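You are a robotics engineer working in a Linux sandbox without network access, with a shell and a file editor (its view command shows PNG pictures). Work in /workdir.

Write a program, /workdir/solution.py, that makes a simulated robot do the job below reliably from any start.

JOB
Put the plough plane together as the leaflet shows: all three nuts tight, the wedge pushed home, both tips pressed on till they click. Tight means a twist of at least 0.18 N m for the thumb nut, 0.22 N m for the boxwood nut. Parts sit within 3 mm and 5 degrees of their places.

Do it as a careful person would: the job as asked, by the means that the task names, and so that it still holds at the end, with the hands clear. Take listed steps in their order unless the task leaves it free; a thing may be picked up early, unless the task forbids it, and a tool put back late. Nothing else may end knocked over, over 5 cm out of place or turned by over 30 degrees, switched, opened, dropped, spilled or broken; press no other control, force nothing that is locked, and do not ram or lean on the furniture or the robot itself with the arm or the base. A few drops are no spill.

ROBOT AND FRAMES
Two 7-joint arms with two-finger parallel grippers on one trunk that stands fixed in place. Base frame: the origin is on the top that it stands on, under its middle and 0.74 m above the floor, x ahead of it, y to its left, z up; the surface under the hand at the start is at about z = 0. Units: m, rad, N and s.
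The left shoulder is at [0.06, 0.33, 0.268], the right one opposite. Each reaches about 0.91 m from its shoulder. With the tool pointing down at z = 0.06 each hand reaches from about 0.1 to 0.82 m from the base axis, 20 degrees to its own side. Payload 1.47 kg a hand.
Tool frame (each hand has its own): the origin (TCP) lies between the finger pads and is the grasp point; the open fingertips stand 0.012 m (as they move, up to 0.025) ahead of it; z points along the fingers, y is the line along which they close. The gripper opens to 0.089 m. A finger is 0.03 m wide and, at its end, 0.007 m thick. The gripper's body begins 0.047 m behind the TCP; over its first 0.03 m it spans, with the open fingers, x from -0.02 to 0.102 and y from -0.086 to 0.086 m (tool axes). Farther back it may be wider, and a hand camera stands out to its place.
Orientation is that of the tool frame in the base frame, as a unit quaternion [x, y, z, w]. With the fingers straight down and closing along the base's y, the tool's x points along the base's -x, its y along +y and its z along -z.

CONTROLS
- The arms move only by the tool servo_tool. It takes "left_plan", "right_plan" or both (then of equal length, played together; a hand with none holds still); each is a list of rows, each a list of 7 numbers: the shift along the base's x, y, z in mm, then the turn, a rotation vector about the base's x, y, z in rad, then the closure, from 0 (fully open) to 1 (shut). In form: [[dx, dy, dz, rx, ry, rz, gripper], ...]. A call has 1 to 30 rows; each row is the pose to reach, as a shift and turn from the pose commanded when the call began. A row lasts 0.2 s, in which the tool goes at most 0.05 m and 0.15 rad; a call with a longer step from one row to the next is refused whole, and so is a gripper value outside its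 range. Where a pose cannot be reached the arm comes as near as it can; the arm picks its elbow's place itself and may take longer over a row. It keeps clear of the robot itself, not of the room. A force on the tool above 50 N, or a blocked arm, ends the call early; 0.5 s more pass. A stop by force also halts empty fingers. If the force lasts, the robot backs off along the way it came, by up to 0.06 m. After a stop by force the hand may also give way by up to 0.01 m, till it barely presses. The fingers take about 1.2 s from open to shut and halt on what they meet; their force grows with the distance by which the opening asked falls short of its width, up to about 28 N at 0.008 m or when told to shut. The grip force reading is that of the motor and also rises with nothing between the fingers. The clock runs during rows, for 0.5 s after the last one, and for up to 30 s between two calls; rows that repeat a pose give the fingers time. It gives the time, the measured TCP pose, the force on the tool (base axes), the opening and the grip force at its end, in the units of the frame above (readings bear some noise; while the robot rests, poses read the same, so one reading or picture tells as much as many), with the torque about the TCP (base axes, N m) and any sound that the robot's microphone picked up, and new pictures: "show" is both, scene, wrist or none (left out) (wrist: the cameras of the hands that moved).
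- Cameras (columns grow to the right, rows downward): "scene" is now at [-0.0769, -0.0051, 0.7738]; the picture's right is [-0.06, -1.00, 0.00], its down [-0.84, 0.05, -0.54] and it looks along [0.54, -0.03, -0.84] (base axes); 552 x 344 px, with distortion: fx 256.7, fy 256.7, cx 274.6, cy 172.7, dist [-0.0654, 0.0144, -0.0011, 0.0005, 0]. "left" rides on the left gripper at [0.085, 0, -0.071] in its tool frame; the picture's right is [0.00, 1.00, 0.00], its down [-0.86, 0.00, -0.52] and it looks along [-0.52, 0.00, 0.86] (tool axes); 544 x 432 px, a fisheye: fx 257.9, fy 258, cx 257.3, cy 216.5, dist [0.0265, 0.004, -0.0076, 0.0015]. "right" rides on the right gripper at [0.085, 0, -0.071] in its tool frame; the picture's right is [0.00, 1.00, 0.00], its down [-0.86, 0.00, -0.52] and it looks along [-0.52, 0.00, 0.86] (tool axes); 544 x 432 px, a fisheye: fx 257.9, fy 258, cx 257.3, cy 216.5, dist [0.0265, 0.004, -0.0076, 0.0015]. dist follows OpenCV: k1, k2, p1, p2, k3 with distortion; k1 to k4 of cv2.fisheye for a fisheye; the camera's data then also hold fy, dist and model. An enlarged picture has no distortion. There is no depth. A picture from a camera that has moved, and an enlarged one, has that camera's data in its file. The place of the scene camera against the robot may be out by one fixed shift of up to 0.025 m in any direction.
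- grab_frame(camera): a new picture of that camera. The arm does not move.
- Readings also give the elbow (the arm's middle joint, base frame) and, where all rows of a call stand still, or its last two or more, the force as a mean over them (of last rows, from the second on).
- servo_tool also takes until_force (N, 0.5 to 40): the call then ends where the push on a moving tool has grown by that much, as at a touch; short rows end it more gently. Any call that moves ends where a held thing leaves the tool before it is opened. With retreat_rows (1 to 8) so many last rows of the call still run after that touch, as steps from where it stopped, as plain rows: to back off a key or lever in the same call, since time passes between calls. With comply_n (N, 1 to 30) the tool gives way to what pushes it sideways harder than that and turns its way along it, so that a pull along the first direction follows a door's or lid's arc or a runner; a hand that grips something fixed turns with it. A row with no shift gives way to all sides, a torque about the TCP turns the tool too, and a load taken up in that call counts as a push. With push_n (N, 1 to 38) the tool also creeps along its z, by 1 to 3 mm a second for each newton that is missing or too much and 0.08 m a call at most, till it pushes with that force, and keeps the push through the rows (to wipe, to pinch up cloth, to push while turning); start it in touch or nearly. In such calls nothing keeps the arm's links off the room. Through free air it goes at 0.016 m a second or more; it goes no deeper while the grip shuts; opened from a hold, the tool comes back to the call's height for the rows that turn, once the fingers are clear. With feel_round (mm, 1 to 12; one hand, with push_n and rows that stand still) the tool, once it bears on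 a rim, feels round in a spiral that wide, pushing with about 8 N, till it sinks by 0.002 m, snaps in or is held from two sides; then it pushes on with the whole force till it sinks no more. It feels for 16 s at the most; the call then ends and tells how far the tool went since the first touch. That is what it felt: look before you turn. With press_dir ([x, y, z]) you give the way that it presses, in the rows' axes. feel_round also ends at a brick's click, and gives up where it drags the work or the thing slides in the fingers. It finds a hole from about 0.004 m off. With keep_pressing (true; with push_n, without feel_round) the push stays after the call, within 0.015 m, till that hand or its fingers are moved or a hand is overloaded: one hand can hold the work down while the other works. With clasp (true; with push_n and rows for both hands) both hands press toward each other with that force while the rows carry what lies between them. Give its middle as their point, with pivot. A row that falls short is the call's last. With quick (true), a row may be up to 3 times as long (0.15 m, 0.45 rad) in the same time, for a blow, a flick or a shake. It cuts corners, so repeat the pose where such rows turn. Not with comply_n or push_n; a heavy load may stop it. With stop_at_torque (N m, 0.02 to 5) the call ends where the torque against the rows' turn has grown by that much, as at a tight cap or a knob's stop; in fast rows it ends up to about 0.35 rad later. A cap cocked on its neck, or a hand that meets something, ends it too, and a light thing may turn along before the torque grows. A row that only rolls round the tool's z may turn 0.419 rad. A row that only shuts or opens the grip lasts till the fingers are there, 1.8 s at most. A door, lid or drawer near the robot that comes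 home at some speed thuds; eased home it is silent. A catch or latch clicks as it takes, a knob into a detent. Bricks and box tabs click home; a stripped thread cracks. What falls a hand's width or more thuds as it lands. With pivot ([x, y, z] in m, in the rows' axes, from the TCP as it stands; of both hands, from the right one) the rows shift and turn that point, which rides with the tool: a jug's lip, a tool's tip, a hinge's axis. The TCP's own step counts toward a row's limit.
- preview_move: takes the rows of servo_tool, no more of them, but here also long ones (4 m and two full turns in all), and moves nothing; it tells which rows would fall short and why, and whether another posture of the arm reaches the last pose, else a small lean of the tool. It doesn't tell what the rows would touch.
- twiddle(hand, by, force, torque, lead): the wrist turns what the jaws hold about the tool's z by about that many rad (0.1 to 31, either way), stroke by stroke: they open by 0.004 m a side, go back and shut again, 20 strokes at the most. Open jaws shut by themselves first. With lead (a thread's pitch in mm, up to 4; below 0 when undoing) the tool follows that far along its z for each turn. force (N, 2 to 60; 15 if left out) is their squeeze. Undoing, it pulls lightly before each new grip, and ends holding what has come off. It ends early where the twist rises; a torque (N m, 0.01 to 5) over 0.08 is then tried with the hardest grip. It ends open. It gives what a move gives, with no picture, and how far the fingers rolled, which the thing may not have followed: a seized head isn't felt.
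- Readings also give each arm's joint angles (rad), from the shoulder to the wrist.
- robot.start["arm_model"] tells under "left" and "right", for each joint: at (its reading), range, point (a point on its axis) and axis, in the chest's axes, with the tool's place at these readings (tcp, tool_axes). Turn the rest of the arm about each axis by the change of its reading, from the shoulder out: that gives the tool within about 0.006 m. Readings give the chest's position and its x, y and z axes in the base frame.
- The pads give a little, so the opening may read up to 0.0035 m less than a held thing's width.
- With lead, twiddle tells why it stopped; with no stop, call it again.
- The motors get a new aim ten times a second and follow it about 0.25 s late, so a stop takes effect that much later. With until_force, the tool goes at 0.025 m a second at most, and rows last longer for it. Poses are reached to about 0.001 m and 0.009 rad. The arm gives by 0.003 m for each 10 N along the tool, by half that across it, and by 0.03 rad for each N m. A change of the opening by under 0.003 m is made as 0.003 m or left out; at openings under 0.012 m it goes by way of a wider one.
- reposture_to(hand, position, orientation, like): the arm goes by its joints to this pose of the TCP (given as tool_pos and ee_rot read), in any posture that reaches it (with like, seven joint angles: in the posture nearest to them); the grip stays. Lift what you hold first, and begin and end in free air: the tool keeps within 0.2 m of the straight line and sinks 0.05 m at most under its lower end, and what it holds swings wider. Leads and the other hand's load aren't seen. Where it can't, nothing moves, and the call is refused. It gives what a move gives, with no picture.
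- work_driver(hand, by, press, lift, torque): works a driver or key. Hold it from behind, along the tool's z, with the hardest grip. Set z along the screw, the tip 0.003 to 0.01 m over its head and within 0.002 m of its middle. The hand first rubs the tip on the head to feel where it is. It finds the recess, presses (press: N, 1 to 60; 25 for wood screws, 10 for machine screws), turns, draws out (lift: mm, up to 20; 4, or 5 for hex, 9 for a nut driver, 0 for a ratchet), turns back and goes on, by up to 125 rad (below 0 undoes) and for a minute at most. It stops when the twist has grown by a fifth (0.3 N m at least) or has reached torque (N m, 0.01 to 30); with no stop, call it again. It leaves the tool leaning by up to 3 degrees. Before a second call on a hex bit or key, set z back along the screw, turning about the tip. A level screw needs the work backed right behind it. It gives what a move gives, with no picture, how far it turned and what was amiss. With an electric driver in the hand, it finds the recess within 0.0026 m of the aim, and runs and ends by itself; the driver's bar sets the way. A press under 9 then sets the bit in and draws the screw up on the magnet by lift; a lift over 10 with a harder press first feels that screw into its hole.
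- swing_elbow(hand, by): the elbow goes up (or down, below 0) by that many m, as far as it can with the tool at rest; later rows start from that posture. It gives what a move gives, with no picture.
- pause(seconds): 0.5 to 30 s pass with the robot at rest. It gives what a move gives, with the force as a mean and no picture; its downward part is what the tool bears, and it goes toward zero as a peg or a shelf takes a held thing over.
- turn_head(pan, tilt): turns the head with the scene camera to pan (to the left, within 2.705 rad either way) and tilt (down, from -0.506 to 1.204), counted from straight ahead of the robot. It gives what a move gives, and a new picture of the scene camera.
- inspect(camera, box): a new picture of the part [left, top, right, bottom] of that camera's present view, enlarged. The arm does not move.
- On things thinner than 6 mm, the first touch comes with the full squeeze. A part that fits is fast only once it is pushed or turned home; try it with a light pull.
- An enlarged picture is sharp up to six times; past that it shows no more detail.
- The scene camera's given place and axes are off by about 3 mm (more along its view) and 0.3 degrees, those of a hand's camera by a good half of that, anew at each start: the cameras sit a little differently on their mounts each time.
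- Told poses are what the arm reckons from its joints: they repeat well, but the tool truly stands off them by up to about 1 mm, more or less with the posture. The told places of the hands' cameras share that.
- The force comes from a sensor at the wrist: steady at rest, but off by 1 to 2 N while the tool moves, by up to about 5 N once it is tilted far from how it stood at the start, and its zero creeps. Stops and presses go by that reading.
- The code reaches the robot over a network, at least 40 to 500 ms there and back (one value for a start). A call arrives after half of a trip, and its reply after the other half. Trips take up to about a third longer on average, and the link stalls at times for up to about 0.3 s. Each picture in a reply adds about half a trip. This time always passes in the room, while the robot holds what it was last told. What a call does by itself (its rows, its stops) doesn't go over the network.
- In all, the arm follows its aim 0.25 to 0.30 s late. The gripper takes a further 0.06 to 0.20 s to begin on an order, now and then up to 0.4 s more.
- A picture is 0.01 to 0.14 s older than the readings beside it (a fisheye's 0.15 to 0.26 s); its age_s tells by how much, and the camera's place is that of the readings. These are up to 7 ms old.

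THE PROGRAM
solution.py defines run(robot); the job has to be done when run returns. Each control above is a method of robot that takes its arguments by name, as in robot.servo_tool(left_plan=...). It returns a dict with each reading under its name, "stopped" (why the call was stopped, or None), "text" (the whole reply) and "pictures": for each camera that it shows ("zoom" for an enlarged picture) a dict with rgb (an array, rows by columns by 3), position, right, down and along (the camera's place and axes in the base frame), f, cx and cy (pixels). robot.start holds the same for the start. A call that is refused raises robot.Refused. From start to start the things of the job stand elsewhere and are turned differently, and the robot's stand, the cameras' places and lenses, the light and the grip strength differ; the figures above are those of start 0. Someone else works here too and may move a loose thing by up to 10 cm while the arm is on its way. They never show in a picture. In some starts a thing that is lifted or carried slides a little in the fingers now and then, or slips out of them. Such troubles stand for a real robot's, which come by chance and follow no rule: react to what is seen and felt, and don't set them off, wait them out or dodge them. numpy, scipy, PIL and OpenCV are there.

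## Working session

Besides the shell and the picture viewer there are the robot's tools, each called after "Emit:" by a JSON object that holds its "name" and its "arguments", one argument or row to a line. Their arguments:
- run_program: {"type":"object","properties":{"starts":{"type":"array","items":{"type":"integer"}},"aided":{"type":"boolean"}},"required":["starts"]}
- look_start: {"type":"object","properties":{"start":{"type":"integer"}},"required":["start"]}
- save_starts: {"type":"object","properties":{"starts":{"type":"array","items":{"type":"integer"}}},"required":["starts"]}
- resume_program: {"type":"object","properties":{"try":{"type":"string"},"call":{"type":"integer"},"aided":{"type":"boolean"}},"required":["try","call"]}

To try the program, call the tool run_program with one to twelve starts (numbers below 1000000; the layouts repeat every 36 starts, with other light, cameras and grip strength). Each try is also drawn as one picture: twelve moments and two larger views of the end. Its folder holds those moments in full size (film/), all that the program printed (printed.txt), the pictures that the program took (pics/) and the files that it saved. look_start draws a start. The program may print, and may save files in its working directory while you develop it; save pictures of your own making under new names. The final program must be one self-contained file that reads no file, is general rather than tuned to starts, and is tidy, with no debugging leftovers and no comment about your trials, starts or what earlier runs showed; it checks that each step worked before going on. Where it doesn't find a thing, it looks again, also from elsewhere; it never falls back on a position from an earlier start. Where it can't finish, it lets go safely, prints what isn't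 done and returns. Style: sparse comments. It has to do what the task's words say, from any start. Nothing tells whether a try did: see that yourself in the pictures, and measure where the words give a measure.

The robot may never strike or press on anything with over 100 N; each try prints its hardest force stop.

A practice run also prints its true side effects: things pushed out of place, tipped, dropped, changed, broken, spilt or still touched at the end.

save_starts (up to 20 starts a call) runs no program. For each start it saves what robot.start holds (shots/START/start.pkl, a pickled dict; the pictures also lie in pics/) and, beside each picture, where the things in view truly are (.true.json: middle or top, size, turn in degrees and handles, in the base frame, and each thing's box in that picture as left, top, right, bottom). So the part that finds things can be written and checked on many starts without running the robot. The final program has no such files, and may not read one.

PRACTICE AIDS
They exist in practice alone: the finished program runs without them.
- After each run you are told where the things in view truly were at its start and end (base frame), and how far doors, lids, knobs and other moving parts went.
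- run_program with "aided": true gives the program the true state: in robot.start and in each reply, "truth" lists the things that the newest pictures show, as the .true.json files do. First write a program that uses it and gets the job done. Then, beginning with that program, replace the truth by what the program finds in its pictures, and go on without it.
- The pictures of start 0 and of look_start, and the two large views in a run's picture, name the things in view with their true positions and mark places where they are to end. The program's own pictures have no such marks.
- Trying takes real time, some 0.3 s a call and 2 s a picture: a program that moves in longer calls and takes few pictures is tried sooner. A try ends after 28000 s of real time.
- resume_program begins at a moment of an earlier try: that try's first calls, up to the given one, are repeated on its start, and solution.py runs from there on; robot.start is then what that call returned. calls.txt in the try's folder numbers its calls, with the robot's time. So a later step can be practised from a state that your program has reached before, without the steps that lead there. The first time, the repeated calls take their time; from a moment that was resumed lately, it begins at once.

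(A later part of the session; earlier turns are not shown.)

```bash
cd /workdir && cat dev/f_find.py
```

```text
# ---------------------------------------------------------------- finding things

class Chart:
    """What the pictures from one place show, laid out on the table's plane."""

    def __init__(self, views, middle, half, cell, things=(), balls=()):
        self.views, self.eye, self.cell = views, views[0].pose.p, cell
        n = int(np.ceil(half / cell / 2))
        self.size = 4 * n
        self.corner = middle[:2] - 2 * n * cell
        axis = (4 * np.arange(n) + 1.5) * cell
        ground = grid(self.corner[0] + axis, self.corner[1] + axis, [0]).reshape(n, n, 3)
        image, best = np.zeros((self.size, self.size, 3), np.float32), np.zeros((self.size, self.size), np.float32)
        for view in views:
            uv = view.project(ground)
            frame = vec(*view.rgb.shape[1::-1])
            inner = np.minimum(uv, frame - 1 - uv).min(-1) * view.inside(uv)
            blur = 0.4 * cell / view.pixel(middle)
            rgb = cv2.GaussianBlur(view.rgb, (0, 0), blur) if blur > 0.5 else view.rgb
            uv, inner = (cv2.resize(x.astype(np.float32), best.shape) for x in (uv, inner))
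            inner[cv2.erode(inner, np.ones((7, 7))) <= 0] = 0
            image[inner > best] = np.log(cv2.remap(rgb, uv, None, cv2.INTER_LINEAR)[inner > best] + 8.0)
            best = np.maximum(best, inner)
        self.open = (best > 0) & ~self.cover([*things, *views[0].blockers], balls)
        self.edges = self.directions(image) * (cv2.erode(best, np.ones((7, 7))) > 0)
        r, g, b = np.moveaxis(image - self.background(image), -1, 0)
        light = (r + g + b) / 3
        tints = {"red": r - g > 0.16, "yellow": (g - b > 0.13) & (r - g < 0.22),
                 "white": (light > 0.22) & (g - b < 0.16), "dark": (light < -0.28) & (r - g < 0.14)}
        tints["brass"] = tints["yellow"] | tints["white"]
        self.tint = {name: mask & self.open for name, mask in tints.items()}

    def background(self, image):
        size = (max(8, int(self.size * self.cell / 0.006)),) * 2
        small, seen = (cv2.resize(x, size, interpolation=cv2.INTER_AREA) for x in (image, self.open.astype(np.float32)))
        seen = seen > 0.99
        ground = usual = np.median(small[seen], 0) if seen.any() else np.zeros(3)
        for limit in (0.5, 0.25, 0.15):
            d = small - ground
            weight = (seen & (np.abs(d.mean(2)) < limit) & (np.ptp(d, axis=2) < 0.2)).astype(np.float32)[..., None]
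            total, share = (ndimage.gaussian_filter(x, (5, 5, 0)) for x in (small * weight, weight))
            ground = (total + 0.002 * usual) / (share + 0.002)
        return cv2.resize(ground.astype(np.float32), self.open.shape)

    @staticmethod
    def directions(image):
        """For eight directions, how clearly an edge runs that way near each cell."""
        gx, gy = (cv2.Sobel(cv2.GaussianBlur(image, (0, 0), 0.7), cv2.CV_32F, dy, 1 - dy) / 8 for dy in (0, 1))
        xx, yy, xy = (gx * gx).sum(2), (gy * gy).sum(2), (gx * gy).sum(2)
        strength, normal = np.sqrt(xx + yy), 0.5 * np.arctan2(2 * xy, xx - yy)
        strength = np.maximum(strength - 0.02, 0) / (strength + 0.05)
        return np.array([cv2.GaussianBlur(cv2.dilate(strength * np.maximum(0, -np.cos(2 * (normal - a))) ** 2, np.ones((2, 2))), (0, 0), 0.8)
                         for a in np.arange(8, dtype=np.float32) * np.float32(np.pi / 8)])

    def cells(self, points):
        """Where the sight lines through these points meet the table."""
        stretch = self.eye[2] / np.maximum(self.eye[2] - points[..., 2:], 0.03 * self.eye[2])
        return (self.eye[:2] + (points[..., :2] - self.eye[:2]) * stretch - self.corner) / self.cell

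    def cover(self, things, balls=()):
        mask = np.zeros((self.size, self.size), np.uint8)
        patches = [face for shape, pose in things for face in pose(shape.faces)]
        for ball in balls:
            across = Rotation.align_vectors([ball[:3] - self.eye], [UP])[0].apply([level(a) for a in ROUND[::2]])
            patches += [ball[:3] + 1.1 * ball[3] * across] * bool(norm(ball[:3] - self.eye) > 2 * ball[3])
        for patch in patches:
            if patch[:, 2].min() < self.eye[2]:
                cv2.fillConvexPoly(mask, np.rint(self.cells(patch)[:, ::-1]).astype(np.int32), 1)
        return mask > 0

    def spots(self, mask, grow):
        near = cv2.dilate(mask.astype(np.uint8), np.ones((2 * int(grow / self.cell) + 1,) * 2))
        found = np.argwhere(near[::2, ::2]) * 2 * self.cell + self.corner
        return np.c_[found, np.zeros(len(found))]

    def traced(self, shape, pose, spacing, most):
        """Points on the edges of a shape that show from here, with their cells and directions."""
        eye = pose.inv()(self.eye)
        points, along = shape.samples(eye, spacing)
        shown = np.arange(0, len(points), len(points) // most + 1)
        shown = shown[~hidden(eye, points[shown], shape.faces)]
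        points, along = pose(points[shown]), along[shown] @ pose.m.T
        at = self.cells(points)
        way = self.cells(points + 1e-4 * along) - at
        return points, at, np.rint(np.arctan2(way[:, 1], way[:, 0]) * 8 / np.pi).astype(int) % 8

    def without(self, things):
        """Rub out the edges of things that are known."""
        mask = np.zeros(self.edges.shape, np.uint8)
        for shape, pose in things:
            _, at, layer = self.traced(shape, pose, self.cell, 4000)
            at = np.clip(np.rint(at), 0, self.size - 1).astype(int)
            mask[layer, at[:, 0], at[:, 1]] = 1
        self.edges *= ndimage.maximum_filter(mask, (3, 5, 5), mode="wrap") == 0
        return self

    def scan(self, shape, rests, spots, count, apart):
        """The most promising poses of a shape that lies in one of these ways at one of these spots."""
        if not len(spots):
            return []
        best, which = np.zeros(len(spots)), np.zeros(len(spots), int)
        groups = np.unique(np.floor(spots[:, :2] / (0.3 * self.eye[2])) @ [1000, 1], return_inverse=True)[1]
        for group in range(groups.max() + 1):
            chosen = np.flatnonzero(groups == group)
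            centre = spots[chosen].mean(0)
            offsets = ((spots[chosen] - centre)[:, :2] / self.cell).astype(np.float32)
            for i, rest in enumerate(rests):
                points, at, layer = self.traced(shape, rest.shifted(centre), 4 * self.cell, 120)
                stretch = (self.eye[2] / (self.eye[2] - points[:, 2:])).astype(np.float32)
                at = np.clip((at + 0.5).astype(np.float32) + offsets[:, None] * stretch, 0, self.size - 1).astype(np.int32)
                seen = self.open[at[..., 0], at[..., 1]]
                score = (self.edges[layer, at[..., 0], at[..., 1]] * seen).sum(1) / np.maximum(seen.sum(1), 0.7 * len(points))
                better = chosen[score > best[chosen]]
                which[better], best[better] = i, score[score > best[chosen]]
        out = []
        while len(out) < count and best.max() > 0.12:
            i = np.argmax(best)
            out.append(rests[which[i]].shifted(spots[i]))
            self.scores = getattr(self, 'scores', []) + [best[i]]  #DBG
            best[norm(spots - spots[i]) < apart] = 0
        return out

    def facing(self, point, radius):
        """The pictures that are needed to take in this place."""
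        room = [np.minimum(uv, vec(*v.rgb.shape[1::-1]) - uv).min() * v.pixel(point) for v in self.views for uv in [v.project(point)]]
        order = np.argsort(room)[::-1]
        return [self.views[i] for i in (order[:1] if max(room) > radius else order[:3]) if room[i] > -radius]


def turns(count, middle=(0, 0, 0)):
    return [flat([0, 0, 0], a) * Pose(-np.array(middle) * [1, 1, 0]) for a in np.arange(count) * 2 * np.pi / count]


def fixture(chart, shape, rests, spots, things=(), rise=0.0):
    """The best pose of a large fixed thing, and its support."""
    size = norm(np.ptp(shape.faces.reshape(-1, 3), axis=0)) / 2
    return best_of(fit(chart.facing(pose.p, size), shape, pose, 3 * chart.cell, 3 * chart.cell / size, rise, others=things)
                   for pose in chart.scan(shape, rests, spots, 3, 0.02))


def lies(kind, cell, fallen):
    """For each way of lying on the table, upright first, a part's poses at the origin in all its turns."""
    return [[turn * rest for turn in turns(max(24, int(2.5 * kind.radius / cell)) if kind.spins(rest) else 1)]
            for rest in [kind.laid(np.eye(3))] + kind.falls * fallen]


def propped(kind):
    """The ways in which a part may lie with one side, or all of it, on something else."""
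    out = []
    for rest in turns(1 if kind.round else 24, kind.middle):
        out += [rest.shifted(UP * z) for z in (0.008, 0.016)]
        for tilted in (rest.turned(level(a) * tilt, np.zeros(3)) for a in ROUND[::3] for tilt in (0.25, 0.48)):
            out.append(tilted.shifted(-UP * tilted(kind.corners)[:, 2].min()))
    return out


def candidates(chart, room, kind, count, rests, ledge=0.0):
    """Poses at which a part of this kind may lie in one of these ways, each with its merit.

    `ledge` is the height of what it lies on, or None if that may be anything.
    """
    spots = chart.spots(cv2.erode(chart.tint[kind.colour].astype(np.uint8), np.ones((2, 2))), 0.012)
    spots, loose = spots[room.far_things(spots) > 0.005], ledge != 0
    if ledge is not None:
        spots[:, 2] = ledge
        free = room.near_things(spots + 0.003 * UP, table=False)
        spots = spots[(free > 0) & (free < 0.006) if ledge else free > 0.004]
    out = []
    for pose in chart.scan(kind.shape, rests, spots, count, 0.004 if ledge is None else 0.012):
        views = chart.facing(pose(kind.middle), kind.radius)
        pose, support = fit(views, kind.shape, pose, 3 * chart.cell, kind.spins(pose) * 3 * chart.cell / kind.radius,
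                            0.004 * loose, 0.15 * loose, room.shapes(), whole=0.6)
        part, patch = Part(kind, pose), chart.cover([(kind.shape, pose)])
        seen = (patch & chart.open).sum() / max(1, patch.sum())
        mistakes = sum(p.kind is kind and norm(p.middle - part.middle) < 0.01 for p in room.lost)
        if room.near_things(part.corners).min() > -0.005:
            doubts = loose + (ledge is None and kind is not STOP) + part.fallen + max(0, mistakes - 1)
            support -= 0.7 * borrowed(views, kind.shape, pose, room.shapes())
            out.append(((support - 0.08 * doubts) * min(1.0, 0.4 + seen), kind, pose, chart))
    return out


def detect(views, middle, half, wanted, room, balls=()):
    """Add to the room the parts, at most so many of each kind, that these pictures show.

    Parts on the table come first, then those that are propped up, then strays on the jig or the rack.
    """
    cells = {kind: {STOCK: 0.0025, TIP: 0.0007 if room.mislaid(TIP) else 0.0012}.get(kind, 0.0012) for kind in wanted}
    charts = {cell: Chart(views, middle, half, cell, room.shapes(RACK), balls) for cell in set(cells.values())}
    pool, wanted, known = [], dict(wanted), room.shapes()
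    for stage in ("table", "propped", "ledges"):
        for kind in filter(wanted.get, wanted):
            cell, mislaid = cells[kind], room.mislaid(kind)
            if stage == "table":
                for rests in lies(kind, cell, mislaid):
                    pool += candidates(charts[cell], room, kind, 2 * wanted[kind] + 4, rests)
            elif stage == "propped" and (mislaid or kind is STOP):
                pool += candidates(charts[cell], room, kind, 4, propped(kind), None)
            elif stage == "ledges" and mislaid:
                chart = Chart(views, room.fence.p, 0.4, cell, balls=balls).without(known)
                for ledge, rests in product(LEDGES, lies(kind, cell, True)):
                    pool += candidates(chart, room, kind, 2, rests, ledge)
        found = []
        for merit, kind, pose, chart in sorted(pool, key=lambda c: -c[0] - 3 * c[1].radius):
            if not wanted[kind] or merit < (0.5 if stage != "table" else 0.62 if kind is not STOP else 9):
                continue
            patch = chart.cover([(kind.shape, pose)])
            share = chart.tint[kind.colour][patch].sum() / max((patch & chart.open).sum(), 0.5 * patch.sum(), 1)
            note('cand', stage, kind.name, pose.p, round(merit, 2), round(share, 2))  #DBG
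            if share > (0.18 if kind is TIP else 0.35):
                found.append(Part(kind, pose))
                found[-1].support = merit  #DBG
                wanted[kind] -= 1
                for other in {chart, *charts.values()}:
                    taken = cv2.dilate(other.cover([(kind.shape, pose)]).astype(np.uint8), np.ones((3, 3))) > 0
                    other.tint = {name: mask & ~taken for name, mask in other.tint.items()}
        room.parts += found
```

```bash
cd /workdir && cat dev/h_job.py | sed -n 1,420p
```

```text
# ---------------------------------------------------------------- the hands

class Hands:
    """Parks and moves the two arms, one at a time."""

    def __init__(self, robot):
        self.rig = Rig(robot)
        self.room = self.rig.room
        self.hand = None
        self.parked, self.calibrated = set(), set()
        self.grasp = self.carried = None
        self.chance = np.random.default_rng(0)

    @property
    def free_hand(self):
        """The hand that is farther from the wall."""
        return min(HANDS, key=lambda h: self.room.fence.inv()(self.rig.arms[h].shoulder)[1])

    def park(self, h):
        if h in self.parked:
            return
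        rig, arm = self.rig, self.rig.arms[h]
        bearings = arm.side * vec(0.6, 0.3, 0, 0.9, -0.25, 1.3, 1.7)
        spots = [Pose(arm.shoulder + reach * level(b) + rise * UP, pointing(b))
                 for reach, rise in ((0.33, 0.17), (0.36, 0.09)) for b in bearings]
        costs = rate(rig, h, spots, OPEN) + 0.08 * np.arange(len(spots))
        self.go(h, [(spots[i], ()) for i in np.argsort(costs) if costs[i] < np.inf])
        self.parked.add(h)
        rig.resting[h] = rig.body(h)

    def use(self, h):
        self.park(opposite(h))
        if h not in self.calibrated and h in self.parked:
            self.calibrate(h)
        self.parked.discard(h)
        self.hand = h

    def calibrate(self, h):
        """Find how the hand's camera truly sits, from where it sees the open fingertips."""
        rig = self.rig
        if rig.width(h) < OPEN - 0.002:
            rig.grip(h, OPEN)
        views = [rig.zoom(h, rig.pose(h)([0, y, 0.003]), 0.06) for y in (-0.047, 0.047)]
        tool = rig.pose(h)
        for view in views:
            view.blockers = []
        axes = tool.m @ CAMERA.m
        seen, support = best_of(fit(views, fingertip_shape(0.0888), tool.shifted(axes[:, 2] * depth), 0.007, rise=0.003, axes=axes)
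                                for depth in (0, 0.003, -0.003, 0.006, -0.006))
        log('calib', h, -tool.inv()(seen.p) / MM, support)  #DBG
        if support > 0.75:
            rig.lens_error[h] = -tool.inv()(seen.p)
            self.calibrated.add(h)

    def go(self, h, options):
        """Travel to the first goal to which there is a clear way, and tell which it was."""
        rig, shoulder = self.rig, self.rig.arms[h].shoulder
        bearing = heading(self.room.fence.p - shoulder)
        for via in (None, Pose((shoulder + 0.42 * level(bearing)) * [1, 1, 0] + 0.22 * UP, pointing(bearing))):
            if via is not None and options:
                log('via')  #DBG
                dump(self, 'noway', h=h, options=[((g.p, g.m), [(x.p, x.m) for x in then]) for g, then in options])  #DBG
                rig.travel(h, via)
            for i, (goal, then) in enumerate(options[:8]):
                legs = rig.plan(h, goal, then)
                if legs:
                    rig.travel(h, goal, then, legs)
                    return i
        raise Awkward(f"the {h} arm has no clear way")

    def look_out(self, point):
        """Pictures of a place from well above it, with the hand that gets there best."""
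        rig, options = self.rig, {}
        for h in HANDS:
            poses = [Pose(point * [1, 1, 0] + 0.2 * UP - back * level(a), pointing(a, -lean))
                     for back, lean in ((0, 0), (-0.05, 0.1), (0.15, -0.6)) for a in ROUND[::2]]
            costs = rate(rig, h, poses, OPEN) + 0.02 * np.arange(len(poses)) + (h != self.hand) * 0.3 + (h != self.free_hand) * 0.4
            options[costs.min()] = h, [(poses[i], ()) for i in np.argsort(costs) if costs[i] < np.inf]
        h, goals = options[min(options)]
        self.use(h)
        self.go(h, goals)
        spots = flat(point, heading(rig.pose(h).m[:, 0]))(grid([-.09, .09], [-.1, .1], [0]))
        return [rig.zoom(h, spot, 0.23) for spot in spots]


# ---------------------------------------------------------------- looking

NEEDED = {STOCK: 1, COLLAR: 2, NUT: 2, WASHER: 2, STOP: 1, THUMB: 1, WEDGE: 1, TIP: 2}


class Eyes(Hands):
    """Keeps the room's picture up to date."""

    def find_fence(self):
        """Find the fence with the head's camera, and set that camera right by those of the hands."""
        rig, room = self.rig, self.room
        seen = next(filter(None, (self.spot_fence(pan) for pan in (None, 0.0, 0.5, -0.5))), None)
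        if seen is None:
            raise Failed("the fence is nowhere to be seen")
        room.fence = flat(seen.p * [1, 1, 0], seen.yaw)
        fits = [fit([rig.zoom(h, room.fence.p, 0.36)], FENCE, room.fence, 0.03, 0.02) for h in HANDS]
        log('fence', seen.p, [(x.p, round(s, 2)) for x, s in fits])  #DBG
        places = [pose.p for pose, support in fits if support > 0.55]
        if not places:
            pose, support = fit(self.look_out(room.fence.p), FENCE, room.fence, 0.03, 0.02)
            places = [pose.p if support > 0.4 else room.fence.p]
        room.fence = flat(np.mean(places, 0), seen.yaw)
        rig.lens_error["scene"] = room.fence.p - seen.p

    def spot_fence(self, pan):
        rig = self.rig
        if pan is not None:
            rig.turn_head(pan, 1.0)
        chart = Chart([rig.lens["scene"]], vec(0.45, 0, 0), 0.6, 0.004)
        for pose in chart.scan(FENCE, turns(80), chart.spots(chart.tint["red"], 0.012), 3, 0.04):
            view = rig.zoom("scene", pose.p, 0.3)
            pose = fit([view], FENCE, pose, 0.012, 0.08)[0]
            pose, support = fit([view], FENCE, pose, 0.004, 0.01, rise=0.015)
            if support > 0.55:
                return pose

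    def missing(self):
        counts = {kind: count - sum(p.kind is kind for p in self.room.parts) for kind, count in NEEDED.items()}
        return {kind: count for kind, count in counts.items() if count > 0}

    def survey(self, wide=False):
        """Look the table over with the head's camera, the arms out of the way."""
        rig, room = self.rig, self.room
        for h in (opposite(self.free_hand), self.free_hand):
            self.park(h)
        spots = grid([-.36, -.12, .12, .36], [-.55, -.18, .18, .55] if wide else [-.18, .18], [0])
        spots = flat(room.fence.p, heading(rig.lens["scene"].told.m[:, 2]))(spots)
        views = [rig.zoom("scene", spot, 0.3) for spot in spots if room.far_things(spot + 0.3 * UP) > -0.1]
        balls = rig.balls()
        if room.leaflet is None:
            chart = Chart(views, room.fence([0, 0.25, 0]), 0.75, 0.004, room.shapes(), balls)
            rests = [flat([0, 0, 0], room.fence.yaw + a) for a in np.arange(-0.3, 0.31, 0.02)]
            pose, support = fixture(chart, LEAFLET, rests, room.fence(grid(np.arange(-.3, .3, .008), np.arange(.12, .32, .008), [0])))
            log('leaflet', pose and pose.p, support)  #DBG
            room.leaflet = pose if support > 0.45 else None
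        if room.rack is None:
            chart = Chart(views, room.fence.p, 0.5, 0.0025, room.shapes(), balls)
            pose, support = fixture(chart, RACK, turns(80, [0.055, 0, 0]), chart.spots(chart.tint["red"] | chart.tint["yellow"], 0.008))
            log('rack', pose and pose.p, support)  #DBG
            room.rack = pose if support > 0.45 else None
        self.notice(views, room.fence.p, 0.75 if wide else 0.55, balls)

    def notice(self, views, middle, half, balls):
        """Add the missing parts that these pictures show."""
        room = self.room
        for peg in (room.rack * peg for peg in PEGS if room.rack is not None):
            if WASHER in self.missing() and all(norm(p.pose.p - peg.p) > 0.01 for p in room.parts):
                pose, support = best_of(fit([v], WASHER.shape, peg, 0.005) for v in views if v.inside(v.project(peg.p), 15))
                room.parts += [Part(WASHER, pose)] * bool(support > 0.6)
        detect(views, middle, half, self.missing(), room, balls)
        log('noticed', *[f'{p.kind.name} {p.pose.p / MM} {getattr(p, "support", 0):.2f};' for p in room.parts if not p.fitted], 'missing', [k.name for k in self.missing()])  #DBG

    def search(self, near=None, kind=None):
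        """Look from one place after another till no part of this kind, or none at all, is missing."""
        rig, room = self.rig, self.room
        away = unit((room.fence.p - rig.lens["scene"].told.p) * [1, 1, 0])
        hidden_places = [room.fence.p + 0.17 * away, vec(0.17, 0, 0)]
        everywhere = room.fence(grid([0, -.28, .28], [.13, -.15], [0]))
        for place in [near] * (near is not None) + ["table", *hidden_places] + ["wide", *everywhere] * (kind is not None):
            if not (kind in self.missing() if kind else self.missing()):
                return
            try:
                if isinstance(place, str):
                    self.survey(place == "wide")
                else:
                    self.notice(self.look_out(place), place, 0.25, rig.balls([opposite(self.hand)]))
            except Failed as trouble:
                print(f"Could not look there: {trouble}.")

    def lose(self, part, why):
        self.room.forget(part)
        raise Missing(part, why)

    def close_look(self, part):
        """Measure a part that lies under the hand, and its neighbours."""
        rig, room, kind, h = self.rig, self.room, part.kind, self.hand
        view = rig.zoom(h, part.middle, max(0.125, 2 * kind.radius + 0.05))
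        pose, support = fit([view], kind.shape, part.pose, 0.011, 0.12 * kind.spins(part.pose), others=room.shapes(part))
        if kind is STOP or room.mislaid(kind):
            pose, support = self.lie_of(part, view, pose)
        log('look', kind.name, (pose.p - part.pose.p) / MM, np.degrees(wrap(pose.yaw - part.pose.yaw)), support, 'tilt', np.degrees(np.arccos(np.clip(pose.m[2, 2], -1, 1))), truth_note(rig, kind, pose))  #DBG
        overlay(view, 'look', [(kind.shape, pose, room.shapes(part))])  #DBG
        if support < 0.45:
            self.lose(part, "is not where it was")
        part.pose = pose
        for other in room.parts:
            if other is not part and not other.fitted and other.distance(part.corners).min() < 0.04:
                pose, support = fit([view], other.kind.shape, other.pose, 0.006, 0.03 * other.kind.spins(other.pose), others=room.shapes(other))
                other.pose = pose if support > 0.55 else other.pose

    def lie_of(self, part, view, pose):
        """The pose of a part that may be propped up on something, or have fallen over, and its support."""
        room, kind, others = self.room, part.kind, self.room.shapes(part)
        cell = {STOCK: 0.0017, TIP: 0.0007}.get(kind, 0.0012)
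        chart = Chart([view], part.middle, kind.radius + 0.075, cell, room.shapes(part, RACK, *room.parts))
        spots = part.middle * [1, 1, 0] + grid(*[np.arange(-.036, .037, 2 * cell)] * 2, [0])

        def judged(guess, loose):
            for reach in (0.004, 0.002) if loose else (0.006,):
                guess, support = fit([view], kind.shape, guess, reach, 0.12 * kind.spins(guess), 0.006 * loose, 0.2 * loose, others, whole=0.7)
            support -= 0.7 * borrowed([view], kind.shape, guess, others)
            contact = room.near_things(guess(kind.corners), part, not loose).min()
            log('   lie', loose, np.degrees(np.arccos(np.clip(guess.m[2, 2], -1, 1))), support, contact / MM)  #DBG
            return guess, support * (-0.005 - 0.002 * loose < contact < 0.02) - 0.06 * loose - 0.03 * Part(kind, guess).fallen

        guesses = [flat(pose(kind.middle) * [1, 1, 0], pose.yaw) * kind.laid(np.eye(3))] + [pose] * part.fallen
        for rests in lies(kind, cell, True) if room.mislaid(kind) else ():
            guesses += chart.scan(kind.shape, rests, spots[norm((spots - part.middle)[:, :2]) < 0.02], 3, 0.004)
        fits = [judged(guess, False) for guess in guesses]
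        if best_of(fits)[1] < (0.72 if kind is STOP else 0.55):
            fits += [judged(guess, True) for guess in [pose, *chart.scan(kind.shape, propped(kind), spots, 5, 0.004)]]
        return best_of(fits)


# ---------------------------------------------------------------- taking and carrying

class Carrier(Eyes):
    def take(self, part, choose):
        """Pick the part up with the best of the grasps that `choose` offers."""
        rig = self.rig
        for attempt in range(4):
            options = choose()
            if not options:
                raise Failed(f"no hand can get at the {part.kind.name}")
            h, expected = options[0].hand, part.pose
            options = [g for g in options if g.hand == h]
            self.use(h)
            grasp = options[self.go(h, [(backed(part.pose * g.tool), [part.pose * g.tool]) for g in options])]
            if abs(rig.width(h) - grasp.width - SLACK) > 0.002:
                rig.grip(h, grasp.width + SLACK)
            if not blind(self.room, part, [part.pose * grasp.tool])[0]:
                self.close_look(part)
            goal = part.pose * grasp.tool
            off, angle = expected.gap(part.pose)
            if off < 0.012 and angle < 0.12 and rate(rig, h, [goal], grasp.width + SLACK, part)[0] < np.inf:
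                break
        else:
            raise Failed(f"the {part.kind.name} cannot be made out")
        reply = rig.follow(h, steps(rig.pose(h), backed(goal, 0.03)) + steps(backed(goal, 0.03), goal, 0.006), until_force=6)
        if not reply["stopped"]:
            rig.grip(h, 0)
        if not 0.75 * grasp.width - 0.002 < rig.width(h) < grasp.width + 0.003:
            rig.grip(h, max(rig.width(h) + 0.004, grasp.width + SLACK))
            rig.move(h, backed(goal))
            self.lose(part, "was not caught by the fingers")
        self.carried, self.grasp, part.held = part, grasp, True
        balls = part.kind.balls()
        rig.load[h] = np.c_[grasp.tool.inv()(balls[:, :3]), balls[:, 3]]
        rig.least_width[h] = 0.75 * grasp.width - 0.002

    def let_go(self, slack=SLACK):
        rig, h, part = self.rig, self.hand, self.carried
        part.pose, part.held = rig.pose(h) * self.grasp.tool.inv(), False
        rig.load[h], rig.least_width[h], self.carried = np.zeros((0, 4)), -1.0, None
        rig.grip(h, self.grasp.width + slack)
        return part

    def put_down(self, worth):
        """Set the part down on a free spot; `worth` tells what it would cost to take it up from there."""
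        rig, room, h, grasp, kind = self.rig, self.room, self.hand, self.grasp, self.carried.kind
        lie, margin, slack = (grasp.lie, 0.05, WIDE) if grasp.lie else (Pose(), 0.028, SLACK)
        tool, rest = lie * grasp.tool, lie if kind.upset(-lie.m[2]) > 0.5 else Pose()
        origin = rig.pose(h) * tool.inv()
        spots = room.fence(grid(np.arange(-.36, .37, .03), np.arange(-.24, .2, .03), [0]))
        spots = spots[np.argsort(0.5 * norm(spots - origin.p) + np.abs(norm(spots - rig.arms[self.free_hand].shoulder) - 0.56))]
        found, outline = [], lie(kind.corners[::len(kind.corners) // 40 + 1])
        for spot in spots:
            places = [flat(spot, origin.yaw + turn) for turn in (0, .5, -.5, 1, -1, 1.5, -1.5, 2.2, -2.2, 3)]
            points = np.array([x(outline) for x in places])
            free = (room.near_things(points, table=False).min(1) > margin) & (room.far_things(points).min(1) > margin + 0.022)
            places = [x for x, ok in zip(places, free) if ok]
            if not places or any(norm(spot - x.p) < 0.05 for _, x in found):
                continue
            costs = rate(rig, h, [x * tool for x in places], grasp.width + slack) + 0.03 * np.arange(len(places))
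            found += [(0.4 * costs[i] + worth(Part(kind, places[i] * rest)), places[i]) for i in np.argsort(costs)[:2] if costs[i] < np.inf]
            if len(found) > 15 or any(cost < 0.8 for cost, _ in found):
                break
        places = [x for _, x in sorted(found, key=lambda pair: pair[0])]
        while places:
            place = places.pop(self.go(h, [((x * tool).shifted(0.025 * UP), [x * tool]) for x in places]))
            goal = place * tool
            rig.move(h, goal.shifted(-0.001 * UP), 0.004, until_force=4)
            if (rig.pose(h).p - goal.p)[2] < 0.008:
                part = self.let_go(slack)
                part.pose = place * lie
                if grasp.lie:
                    rig.shift(h, -0.045 * goal.m[:, 2] * [1, 1, 0], step=0.008)
                rig.move(h, backed(rig.pose(h)))
                if grasp.lie:
                    room.forget(part)
                    self.search(place.p, kind)
                return
        raise Failed(f"there is no free spot for the {kind.name}")


# ---------------------------------------------------------------- the job

class Seat:
    """Where a part belongs in the fence's frame, from where it gets there, and how it is begun and finished."""

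    def __init__(self, kind, place, depth, begin, finish, yaw=0.0, way=UP):
        self.kind, self.pose, self.depth, self.way = kind, flat(place, yaw), depth, way
        self.begin, self.finish = begin, finish
        self.on_stock = kind in (STOP, THUMB, WEDGE)
        self.part = self.place = self.sweep = self.hub = None
        self.tries = self.starts = 0


class Thread:
    """How far a nut runs, its pitch, and the twists at which it is snug, just tight enough and well tight."""

    def __init__(self, run, pitch, snug, least, tight):
        self.run, self.pitch, self.snug, self.least, self.tight = run, pitch, snug, least, tight


THREADS = {THUMB: Thread(0.0062, 0.001, 0.08, 0.19, 0.25), NUT: Thread(0.0102, 0.0018, 0.1, 0.24, 0.3)}
SWEEPS = np.radians([300, 240, 210, 180, 120])
NUDGES = vec([0, 0], [1, 0], [-1, 0], [0, 1], [0, -1], [2, 0], [-2, 0], [3, 0], [-3, 0])
WEDGE_YAW = np.radians(-49.6)


class Job(Carrier):
    def __init__(self, robot):
        super().__init__(robot)
        slide, screw = (self.slide_on, self.tamp), (self.start_nut, self.tighten)

        def on_arms(kind, z, steps):
            return [Seat(kind, [x, 0, z], ARM_TOP - z, *steps) for x in (-ARM_X, ARM_X)]

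        self.stock = Seat(STOCK, [0, -0.002, STOCK_SEAT], ARM_TOP - STOCK_SEAT, *slide)
        self.seats = [*on_arms(COLLAR, COLLAR_SEAT, slide), self.stock,
                      Seat(STOP, [0, -0.004, STOCK_TOP - 0.003], 0.013, *slide),
                      Seat(THUMB, [0, -0.004, STOCK_TOP + 0.0027], 0.0073, *screw),
                      *on_arms(WASHER, STOCK_TOP, slide), *on_arms(NUT, STOCK_TOP + 0.004, screw),
                      Seat(WEDGE, [0.0259, -0.0221, STOCK_SEAT + 0.0095], 0.057, self.enter_wedge, self.drive_wedge, WEDGE_YAW, level(WEDGE_YAW)),
                      *on_arms(TIP, TIP_SEAT, (self.set_tip, self.press_tip))]

    # ------------------------------------------------------------ choosing

    def seatings(self, grasp, seat):
        """The tool's poses with the part on its seat, best first: each with its cost and the turn that a nut gets from there."""
        fence, h = self.room.fence, grasp.hand
        poses = [fence * seat.pose * flat([0, 0, 0], yaw) * grasp.tool for yaw in (ROUND if seat.kind.round else [0])]
        costs = rate(self.rig, h, [x.shifted(fence.m @ seat.way * 0.014) for x in poses], grasp.width + SLACK)
        out = [(cost, x, 0.0) for cost, x in zip(costs, poses)]
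        if seat.kind in THREADS:
            bearing = heading(poses[0].p - self.rig.arms[h].shoulder)
            out = []
            for (i, x), sweep in ((a, b) for a in enumerate(poses) for b in SWEEPS):
                ends = heading(x.m[:, 0]) - vec(0, sweep)
                clear_of_shoe = seat.kind is not THUMB or np.abs(np.cos(ends - fence.yaw)).max() < 0.53
                if clear_of_shoe and abs(wrap(ends.mean() - bearing)) + sweep / 2 < 2.9:
                    out.append((costs[i - int(sweep / 2 / ROUND[1])] + 0.1 * (SWEEPS[0] - sweep), x, sweep))
        return sorted((option for option in out if option[0] < np.inf), key=lambda option: option[0])

    def direct_grasps(self, part, seat):
        """Grasps from which the part can go straight to its seat, with their costs."""
        stances = STANCES[:1] if seat.kind in THREADS else [s for s in STANCES if abs(s[0]) <= 0.3]
        out, known = [], {}
        for cost, g in [] if part.fallen else grasps(self.rig, part, part.kind.grips, stances)[:40]:
            key = g.hand, g.stance
            if key not in known:
                known[key] = min([option[0] for option in self.seatings(g, seat)], default=np.inf)
            out.append((cost + known[key] + 0.15 * (g.hand != self.hand), g))
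        return [pair for pair in sorted(out, key=lambda pair: pair[0]) if pair[0] < 2.5]

    def shuffled(self, options, seat):
        """The grasps in the order of their costs, less strictly so after each failure."""
        return [g for _, g in sorted(options, key=lambda pair: pair[0] + 0.3 * seat.tries * self.chance.random())]

    def shelve(self, kind):
        """Put the carried part where it can well be taken for its seat."""
        seat = next(s for s in self.seats if s.kind is kind and s.part is None)

        def worth(part):
            return min([cost for cost, _ in (pinches(self.rig, part) if part.fallen else self.direct_grasps(part, seat))], default=9)

        try:
            self.put_down(worth)
        except Awkward:
            if self.rig.pose(self.hand)(self.grasp.tool.inv().p)[2] < 0.02:
                self.abandon()
            raise

    def any_grasps(self, part):
        """Grasps that do for moving a part that lies awkwardly, or in the way, to a better spot."""
        return pinches(self.rig, part) if part.fallen else grasps(self.rig, part, part.kind.grips + part.kind.rough, STANCES)

    def pick(self, seat):
        """Get a part for this seat into a hand, or at least nearer to that."""
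        room, kind = self.room, seat.kind
        if not any(p.kind is kind and not p.fitted for p in room.parts):
            self.search(kind=kind)
        loose = [p for p in room.parts if not p.fitted]
        part = min((p for p in loose if p.kind is kind), key=lambda p: norm(p.pose.p - room.fence.p), default=None)
        if part is None:
            raise Hopeless(f"no {kind.name} is to be seen")
        apart = {p: p.distance(part.corners).min() for p in loose if p is not part}
        neighbours = sorted((p for p in apart if apart[p] < 0.04), key=apart.get)
        leaning = [p for p in neighbours if apart[p] < 0.005 and p.pose.tilt > 0.06 and self.any_grasps(p)]
        direct = self.direct_grasps(part, seat)
        log('== pick', kind.name, part.pose.p, [(round(c, 2), g.hand, g.stance[1:]) for c, g in direct[:2]])  #DBG
        if direct and part.pose.tilt < 0.06 and not leaning:
            return self.take(part, lambda: self.shuffled(self.direct_grasps(part, seat), seat))
        movable = next((p for p in [*leaning, part, *neighbours] if self.any_grasps(p)), None)
        if movable is None:
            self.lose(part, "lies where no hand can get at it")
        self.take(movable, lambda: self.shuffled(self.any_grasps(movable), seat))
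        self.shelve(movable.kind)

    # ------------------------------------------------------------ measuring at the seat

    def locate(self, seat, view):
```

```bash
cd /workdir && cat dev/h_job.py | sed -n 420,820p
```

```text
    def locate(self, seat, view):
        """Update where the seat is, from the edges of what the part goes on."""
        room = self.room
        if seat.on_stock:
            shape, base, others = STOCK.shape, self.stock.pose, room.shapes(self.stock.part)
        elif seat.kind is STOCK:
            shape, base, others = FENCE, Pose(), room.shapes(FENCE)
        else:
            shape, base, others = POST_SHAPE, Pose(seat.pose.p * [1, 1, 0]), room.shapes(FENCE)
        guess = seat.place * seat.pose.inv() * base
        pose, support = fit([view], shape, guess, 0.0035, 0 if shape is POST_SHAPE else 0.012, others=others)
        log('target', (pose.p - guess.p) / MM, np.degrees(wrap(pose.yaw - guess.yaw)), support)  #DBG
        self.drawn = shape, pose, others  #DBG
        _z = fit([view], shape, pose, 0.002, 0 if shape is POST_SHAPE else 0.005, rise=0.002, others=others); log('  z-free', (_z[0].p - pose.p) / MM, _z[1])  #DBG
        if support > 0.35:
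            seat.place = pose * base.inv() * seat.pose
        if seat.kind is THUMB:
            pose, support = fit([view], STUD, seat.place, 0.0015, others=others)
            log('  stud', (pose.p - seat.place.p) / MM, support)  #DBG
            seat.place = pose if support > 0.55 else seat.place

    def measure_hold(self, view):
        """Update how the part sits in the fingers."""
        part, tool = self.carried, self.rig.pose(self.hand)
        kind, spin = part.kind, 0 if part.kind.round else 0.05
        expected, pose, support = tool * self.grasp.tool.inv(), None, 0.0
        for slid in (0, 0.003, 0.006, -0.003):
            found, merit = fit([view], kind.shape, expected.shifted(-UP * slid), 0.008 if kind is WEDGE else 0.004, spin,
                               rise=0.002 * (kind is not TIP))
            if pose is None or merit > support + 0.04:
                pose, support = found, merit
        free, better = fit([view], kind.shape, pose, 0.003, spin / 5, rise=0.003, rock=(0.002, 0.08) if kind is WEDGE else 0.06,
                           axes=rot(UP * heading(tool.m[:, 0])))
        log('held', flat([0, 0, 0], -heading(tool.m[:, 0]))(pose.p - expected.p) / MM, np.degrees(wrap(pose.yaw - expected.yaw)), support,  #DBG
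            'free', flat([0, 0, 0], -heading(tool.m[:, 0]))(free.p - pose.p) / MM, np.degrees(tool.m.T @ rotvec(free.m @ pose.m.T)), better)  #DBG
        if better > support + 0.12 or kind is WEDGE:
            pose, support = free, better
        if support < 0.35:
            raise Awkward(f"the {kind.name} has shifted in the fingers")
        part.pose, self.grasp.tool = pose, pose.inv() * tool

    def bring(self, seat):
        """Carry the part in front of its seat, and return the tool's pose for the seat as the camera finds it."""
        rig, room, h, part = self.rig, self.room, self.hand, self.carried
        way = room.fence.m @ seat.way
        options = self.seatings(self.grasp, seat)
        choice = self.go(h, [(x.shifted(way * (seat.depth + 0.024)), [x.turned(-UP * a) for a in np.linspace(0, sweep, 4)])
                             for _, x, sweep in options])
        seat.sweep = options[choice][2]
        part.pose = rig.pose(h) * self.grasp.tool.inv()
        if seat is self.seats[0]:
            pose, support = fit([rig.zoom(h, room.fence.p, 0.3)], FENCE, room.fence, 0.008, 0.02, others=room.shapes(FENCE))
            log('fence', (pose.p - room.fence.p) / MM, np.degrees(wrap(pose.yaw - room.fence.yaw)), support)  #DBG
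            room.fence = pose if support > 0.5 else room.fence
        seat.place = (self.stock.part.pose * self.stock.pose.inv() if seat.on_stock else room.fence) * seat.pose
        entry = seat.place.p + way * seat.depth
        view = rig.zoom(h, (entry + part.middle) / 2, min(0.24, 2 * part.kind.radius + 0.055))
        self.measure_hold(view)
        self.locate(seat, view)
        overlay(view, 'bring', [(part.kind.shape, part.pose), self.drawn])  #DBG
        return (flat(seat.place.p, part.pose.yaw) if part.kind.round else seat.place) * self.grasp.tool

    def gap(self, seat):
        """How far the part stands out from its seat."""
        rig, h, part = self.rig, self.hand, seat.part
        facing = heading(rig.pose(h).m[:, 0])
        for turn in (None, 0, 0.9, -0.9):
            if turn is not None:
                spot = (part.middle + (seat.kind is WEDGE) * 0.037 * part.pose.m[:, 0]) * [1, 1, 0] + UP * (ARM_TOP + 0.04)
                legs = rig.plan(h, Pose(spot, pointing(facing + turn)))
                if not legs:
                    continue
                rig.travel(h, Pose(spot, pointing(facing + turn)), legs=legs)
                rig.grip(h, 0.04)
            pose, support = self.sight(seat)
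            if support > 0.42:
                part.pose = pose
                return (pose.p - seat.place.p) @ (self.room.fence.m @ seat.way)
        seat.part = None
        self.lose(part, "is not on its seat")

    def sight(self, seat):
        """The part's pose on its way in, by a picture from where the hand is, and the support for it."""
        rig, kind, part = self.rig, seat.kind, seat.part
        way = self.room.fence.m @ seat.way
        view = rig.zoom(self.hand, seat.place(kind.middle) + way * 0.012, min(0.26, 2 * kind.radius + 0.06))
        if kind is not TIP:
            self.locate(seat, view)
        across = unit(np.cross(UP, way if kind is WEDGE else seat.place.p - view.pose.p))
        best = None, 0.0
        expected = (part.pose.p - seat.place.p) @ way
        for out in sorted(np.arange(0, seat.depth + 0.004, 0.004), key=lambda d: abs(d - expected)):
            best = max(best, fit([view], kind.shape, seat.place.shifted(way * out), 0.003, 0 if kind.round else 0.03,
                                 others=self.room.shapes(part), axes=np.c_[way, across, np.cross(way, across)]), key=lambda pair: pair[1])
            if best[1] > 0.58:
                break
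        log('gap', kind.name, best[0] and seat.place.inv()(best[0].p) / MM, best[1], best[0] and truth_note(rig, kind, best[0]), truth_note(rig, STOCK, seat.place * seat.pose.inv() * self.stock.pose) * seat.on_stock)  #DBG
        overlay(view, 'gap', [(kind.shape, best[0] or seat.place, self.room.shapes(part)), self.drawn])  #DBG
        return best

    # ------------------------------------------------------------ putting it on

    def nudge(self, seat, index, size):
        """One of a round of small offsets across the way in, first along the direction that the camera judges worst."""
        if seat.kind is WEDGE:
            return size * UP * ((index + 1) // 2) * (-1) ** index
        first = level(heading(self.rig.pose(self.hand).m[:, 0]))
        return size * NUDGES[index % len(NUDGES)] @ [-first, np.cross(UP, first)]

    def feel_in(self, seat, goal, inside, force, size):
        """Get the part started by light touches; returns the goal as corrected by them."""
        rig, h, way = self.rig, self.hand, self.room.fence.m @ seat.way
        for index in range(len(NUDGES)):
            aim = goal.shifted(self.nudge(seat, index, size))
            rig.move(h, aim.shifted(way * (seat.depth + 0.005)), 0.01)
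            rig.move(h, aim.shifted(way * (seat.depth - inside)), 0.0006 * force, until_force=force)
            left = (rig.pose(h).p - goal.p) @ way
            log('feel', index, 'in by', (seat.depth - left) / MM)  #DBG
            if left < seat.depth - inside + 0.0015:
                return aim
            rig.shift(h, way * 0.004)
        raise Failed(f"the {seat.kind.name} does not go in")

    def leave_on(self, seat, slack=SLACK):
        seat.part = self.let_go(slack)
        seat.part.fitted = True

    def slide_on(self, seat):
        rig, h = self.rig, self.hand
        goal = self.feel_in(seat, self.bring(seat), 0.007, 5, 0.0012)
        lifts = np.arange(0, 0.02, 0.0005)
        spare = rig.hand_clearance(h, goal.p + lifts[:, None] * UP, np.tile(goal.m, (len(lifts), 1, 1)), self.grasp.width + SLACK)
        lift = lifts[np.argmax(spare > 0.001)]
        for twist in (0, 0, 0.05, -0.05):
            low = goal.turned(UP * twist * (seat.kind is STOP), seat.place.p).shifted(UP * (lift - 0.002))
            rig.move(h, low, 0.005, until_force=7 if seat.kind is STOP else 18)
            log('lift', lift / MM, 'short by', (rig.reading(h).p - goal.p) / MM)  #DBG
            if (rig.reading(h).p - goal.p)[2] < lift + 0.0015:
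                break
        self.leave_on(seat)
        rig.move(h, goal.shifted(UP * (seat.depth + 0.012)))

    def press(self, seat, out, opening, force):
        """Press the part down with the fingertips, which stand this far apart, and tell how far it then stands out."""
        rig, h = self.rig, self.hand
        top = seat.place.p + UP * ({STOCK: 0.030, STOP: 0.0057}.get(seat.kind, seat.kind.height) + finger_reach(opening))
        goal = Pose(top + seat.place.m @ [0, -0.002, 0] * (seat.kind is STOCK), pointing(heading(rig.pose(h).m[:, 0])))
        above = goal.shifted(UP * (max(out, seat.depth - seat.kind.height) + 0.014))
        rig.move(h, Pose(rig.pose(h).p + UP * max(0, above.p[2] - rig.pose(h).p[2]), rig.pose(h).m))
        rig.grip(h, opening)
        rig.move(h, above, 0.01)
        rig.move(h, goal.shifted(-UP * 0.001 * force), 0.004, until_force=force)
        out = (rig.reading(h).p - goal.p)[2]
        log('pressed to', (rig.reading(h).p - goal.p) / MM)  #DBG
        rig.move(h, above.shifted(UP * 0.01))
        return out

    def tamp(self, seat):
        """Make sure that the part lies on its seat: by sight or, where that leaves a doubt, by pressing it down."""
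        part = seat.part
        pose, support = self.sight(seat)
        out = (pose.p - seat.place.p)[2] if support > 0.42 else seat.depth
        for force in (15, 25):
            if out > 0.0015:
                out = self.press(seat, out, {STOCK: 0.013, STOP: 0.0095}.get(seat.kind, 0.021), force)
        part.pose = pose if support > 0.42 and abs((pose.p - seat.place.p)[2] - out) < 0.003 else seat.place.shifted(UP * out)
        if out < -0.003:
            seat.part = None
            self.lose(part, "is not on its seat")
        if out > 0.002:
            part.fitted, seat.part = False, None
            raise Failed(f"the {seat.kind.name} does not go down")

    def start_nut(self, seat):
        rig, h, thread = self.rig, self.hand, THREADS[seat.kind]
        goal = self.feel_in(seat, self.bring(seat), 0.007, 5, 0.0012) if seat.kind is NUT else self.bring(seat)
        if seat.kind is THUMB:
            goal = goal.shifted(self.nudge(seat, seat.starts - 1, 0.0009))
            rig.move(h, goal.shifted(UP * (seat.depth + 0.004)), 0.01)
        idle = rig.force(h)[2]
        for force in (5, 7, 10):
            rig.move(h, goal, 0.0025, until_force=force)
            if (rig.pose(h).p - goal.p)[2] < thread.run + 0.0035:
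                break
        axis = goal(self.grasp.tool.inv().p)
        touch = goal.shifted(UP * ((rig.pose(h).p - goal.p)[2] - 0.001))
        log('touch at', (rig.pose(h).p - goal.p) / MM)  #DBG
        rig.row(h, touch, self.grasp.width - 0.004)
        rig.follow(h, [touch.turned(-UP * a, axis).shifted(-UP * thread.pitch * a / 2 / np.pi)
                       for a in np.linspace(0, seat.sweep, int(seat.sweep / 0.14) + 2)], stop_at_torque=1.5 * thread.snug)
        rig.shift(h, UP * 0.0055, rest=3)
        log('pull', rig.force(h)[2] - idle)  #DBG
        if rig.force(h)[2] - idle > -1.8:
            rig.grip(h, 0)
            raise Failed(f"the {seat.kind.name} has not taken the thread")
        seat.hub = heading(goal.m[:, 0])
        rig.shift(h, -UP * 0.004)
        self.leave_on(seat, 0.0065)
        seat.part.pose = seat.place.shifted(UP * (thread.run - thread.pitch * seat.sweep / 2 / np.pi))

    def roll(self, angle, width, pace=0.41, sink=0.0, lift=0.0, end=None, **options):
        """Set the fingers to this width, then roll the upright tool; tells whether the twist stopped it."""
        rig, h = self.rig, self.hand
        rows, n = [rig.row(h, rig.pose(h), width)], int(abs(angle) / pace) + 1
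        rows += [[0, 0, (lift - sink * i / n) / MM, 0, 0, angle * i / n, rig.closure[h]] for i in range(0 if lift else 1, n + 1)]
        if end is not None:
            rows.append([*map(float, (end - rig.pose(h).p) / MM), 0, 0, angle, rig.closure[h]])
        return "torque grew" in str(rig.servo(h, rows, **options)["stopped"])

    def pull_up(self, limit):
        """Turn the nut slowly in the hardest grip, kept centred on it, and tell the greatest twist that it took."""
        rig, h = self.rig, self.hand
        force, idle, greatest = rig.force(h), rig.twist(h), 0.0
        rig.grip(h, 0)
        for _ in range(3):
            rig.shift(h, np.clip(0.0006 * (rig.force(h) - force) * [1, 1, 0], -0.002, 0.002))
            if self.roll(-0.63, 0, 0.07, stop_at_torque=max(0.05, limit - (rig.twist(h) - idle))):
                return limit
            greatest = max(greatest, rig.twist(h) - idle)
        return greatest

    def tighten(self, seat):
        """Run the nut down with quick light strokes, and pull it up."""
        rig, h, kind, thread = self.rig, self.hand, seat.kind, THREADS[seat.kind]
        _, _, width, low = kind.grips[0]
        hub, loose = seat.place.p + UP * (low + finger_reach(width)), width + 0.0065
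        out, sink = (seat.part.pose.p - seat.place.p)[2], thread.pitch * seat.sweep / 2 / np.pi
        if norm(rig.pose(h).p - hub - UP * out) > 0.008:
            above = Pose(hub + UP * (out + 0.035), pointing(seat.hub))
            self.go(h, [(above, [above.turned(-UP * a) for a in np.linspace(0, seat.sweep, 4)])])
            rig.grip(h, loose)
        if rig.pose(h).tilt > 0.012 or norm(rig.pose(h).p - hub - UP * out) > 0.003:
            rig.move(h, Pose(hub + UP * out, pointing(heading(rig.pose(h).m[:, 0]))), 0.01)

        def regrip():
            back = (seat.hub - heading(rig.pose(h).m[:, 0]) + 0.3) % (2 * np.pi) - 0.3
            self.roll(float(back), loose, lift=0.008 * (kind is THUMB), end=hub + UP * max(0.0, out))

        slips = 0
        for _ in range(9):
            while True:
                regrip()
                idle = rig.force(h)
                snug = self.roll(-float(seat.sweep), width - 0.004, sink=np.clip(out + 0.0005, 0, sink), stop_at_torque=thread.snug)
                hub[:2] += np.clip(0.0003 * (rig.force(h) - idle)[:2], -0.001, 0.001)
                out -= sink / 2 if snug else sink
                if snug or out < -0.004:
                    break
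            regrip()
            limit = thread.tight if slips < 2 else thread.least
            twist = self.pull_up(limit)
            slips += twist > thread.snug
            if twist >= limit:
                break
        rig.grip(h, loose)
        rig.shift(h, UP * 0.04)
        seat.part.pose = seat.place
        if self.gap(seat) > 0.0025 or twist < limit:
            raise Failed(f"the {kind.name} is not tight on its seat")

    def enter_wedge(self, seat):
        rig, h, way = self.rig, self.hand, self.room.fence.m @ seat.way
        goal = self.feel_in(seat, self.bring(seat), 0.018, 2, 0.0014)
        rig.move(h, goal.shifted(way * 0.014), 0.003, until_force=5)
        if (rig.pose(h).p - goal.p) @ way > 0.022:
            raise Failed("the wedge sticks")
        self.leave_on(seat, 0.006)
        rig.shift(h, UP * 0.022)

    def drive_wedge(self, seat):
        """Push the wedge's head with the side of the shut fingers till its taper binds."""
        rig, h, way = self.rig, self.hand, self.room.fence.m @ seat.way
        facing = min((heading(way), heading(-way)), key=lambda a: abs(wrap(a - heading(rig.pose(h).m[:, 0]))))
        for force in (7, 9, 13, 18):
            out = self.gap(seat) if force > 7 else (seat.part.pose.p - seat.place.p) @ way
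            if out < -0.0005:
                break
            home = Pose(seat.place([0.062, 0, -0.004]) + UP * finger_reach(0), pointing(facing))
            behind = home.shifted(way * (out + 0.008))
            rig.move(h, behind.shifted(UP * max(0.024, rig.pose(h).p[2] - behind.p[2])))
            if rig.width(h) > 0.003:
                rig.grip(h, 0)
            rig.move(h, behind, 0.01)
            rig.move(h, home.shifted(-way * 0.02), 0.004, until_force=force)
            log('pushed to', (rig.reading(h).p - home.p) @ way / MM)  #DBG
            rig.move(h, home.shifted(way * 0.008), 0.01)
            rig.move(h, home.shifted(UP * 0.062 - way * 0.025 * (level(facing) @ way > 0)))
            seat.part.pose = seat.place
        if out > 0.002:
            raise Failed("the wedge does not go home")

    def set_tip(self, seat):
        rig, h = self.rig, self.hand
        goal, rig.clicked = self.bring(seat), False
        goal = self.feel_in(seat, goal.shifted(self.nudge(seat, 1, 0.0009)), 0.007, 3, 0.0012)
        rig.move(h, goal.shifted(-UP * 0.016), 0.002, until_force=14)
        log('tip at', (rig.reading(h).p - goal.p) / MM)  #DBG
        rig.move(h, goal.shifted(-UP * 0.001))
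        self.leave_on(seat)
        rig.shift(h, UP * 0.035)

    def press_tip(self, seat):
        for force in (20, 30, None):
            out = self.gap(seat)
            if self.rig.clicked:
                return
            if force:
                self.press(seat, out, 0, force)
        raise Failed("the tip has not clicked")

    # ------------------------------------------------------------ the whole

    def recover(self, seat, trouble):
        """Get the hand clear after a mishap, and find out where things are."""
        rig, h = self.rig, self.hand
        lost = trouble.part if isinstance(trouble, Missing) else None
        if self.carried and rig.width(h) < rig.least_width[h]:
            lost = self.let_go()
            self.room.forget(lost)
        elif self.carried:
            self.draw_back(seat)
            if seat.starts % 3 == 0 or isinstance(trouble, Awkward):
                self.shelve(self.carried.kind)
        if lost:
            self.search(lost.middle * [1, 1, 0], lost.kind)

    def draw_back(self, seat):
        """Take the carried part out of its seat's way in, if it is there."""
        rig, h, way = self.rig, self.hand, self.room.fence.m @ seat.way
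        rig.row(h, rig.pose(h), 0)
        if seat.place is not None:
            off = rig.pose(h)(self.grasp.tool.inv().p) - seat.place.p
            if norm(np.cross(off, way)) < 0.01 and off @ way < seat.depth + 0.008:
                rig.shift(h, way * (seat.depth + 0.01 - off @ way), step=0.01)

    def fill(self, seat):
        trouble = None
        for attempt in range(14):
            try:
                if trouble:
                    self.recover(seat, trouble)
                trouble = None
                if seat.part is None and not self.carried:
                    self.pick(seat)
                if self.carried and (self.carried.kind is not seat.kind or self.grasp.lie):
                    self.shelve(self.carried.kind)
                if self.carried:
                    seat.starts += 1
                    seat.begin(seat)
                if seat.part:
                    return seat.finish(seat)
            except Hopeless:
                raise
            except Failed as failure:
                print(f"With the {seat.kind.name}: {failure}.")
                log('FAILED', failure, where())  #DBG
                trouble, seat.tries = failure, seat.tries + 1
        raise Hopeless(f"the {seat.kind.name} could not be fitted")

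    def abandon(self):
        """Lower the carried part till it rests on whatever is below, and let go of it."""
        rig, h = self.rig, self.hand
        rig.shift(h, -UP * rig.pose(h).p[2], step=0.005, until_force=4)
        self.let_go()
        rig.move(h, backed(rig.pose(h)))

    def withdraw(self, seat):
        """Let go of everything and move both hands clear."""
        unload = (lambda: self.draw_back(seat), lambda: self.shelve(self.carried.kind), self.abandon)
        for step in (*unload, *(lambda h=h: self.park(h) for h in HANDS)):
            try:
                if self.carried or step not in unload:
                    step()
            except Failed as trouble:
                print(f"While moving clear: {trouble}.")

    def run(self):
        done = 0
        try:
            self.find_fence()
            self.search()
            for seat in self.seats:
                if checkpoint(self, self.seats.index(seat)):  #DBG
                    continue  #DBG
                self.fill(seat)
                done += 1
        except Failed as trouble:
            print(f"Stopped: {trouble}. Not done: {', '.join(seat.kind.name for seat in self.seats[done:])}.")
        if self.room.fence is not None:
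            self.withdraw(self.seats[done % len(self.seats)])
        if done == len(self.seats):
            print("The plough plane is assembled.")


def run(robot):
    Job(robot).run()
```

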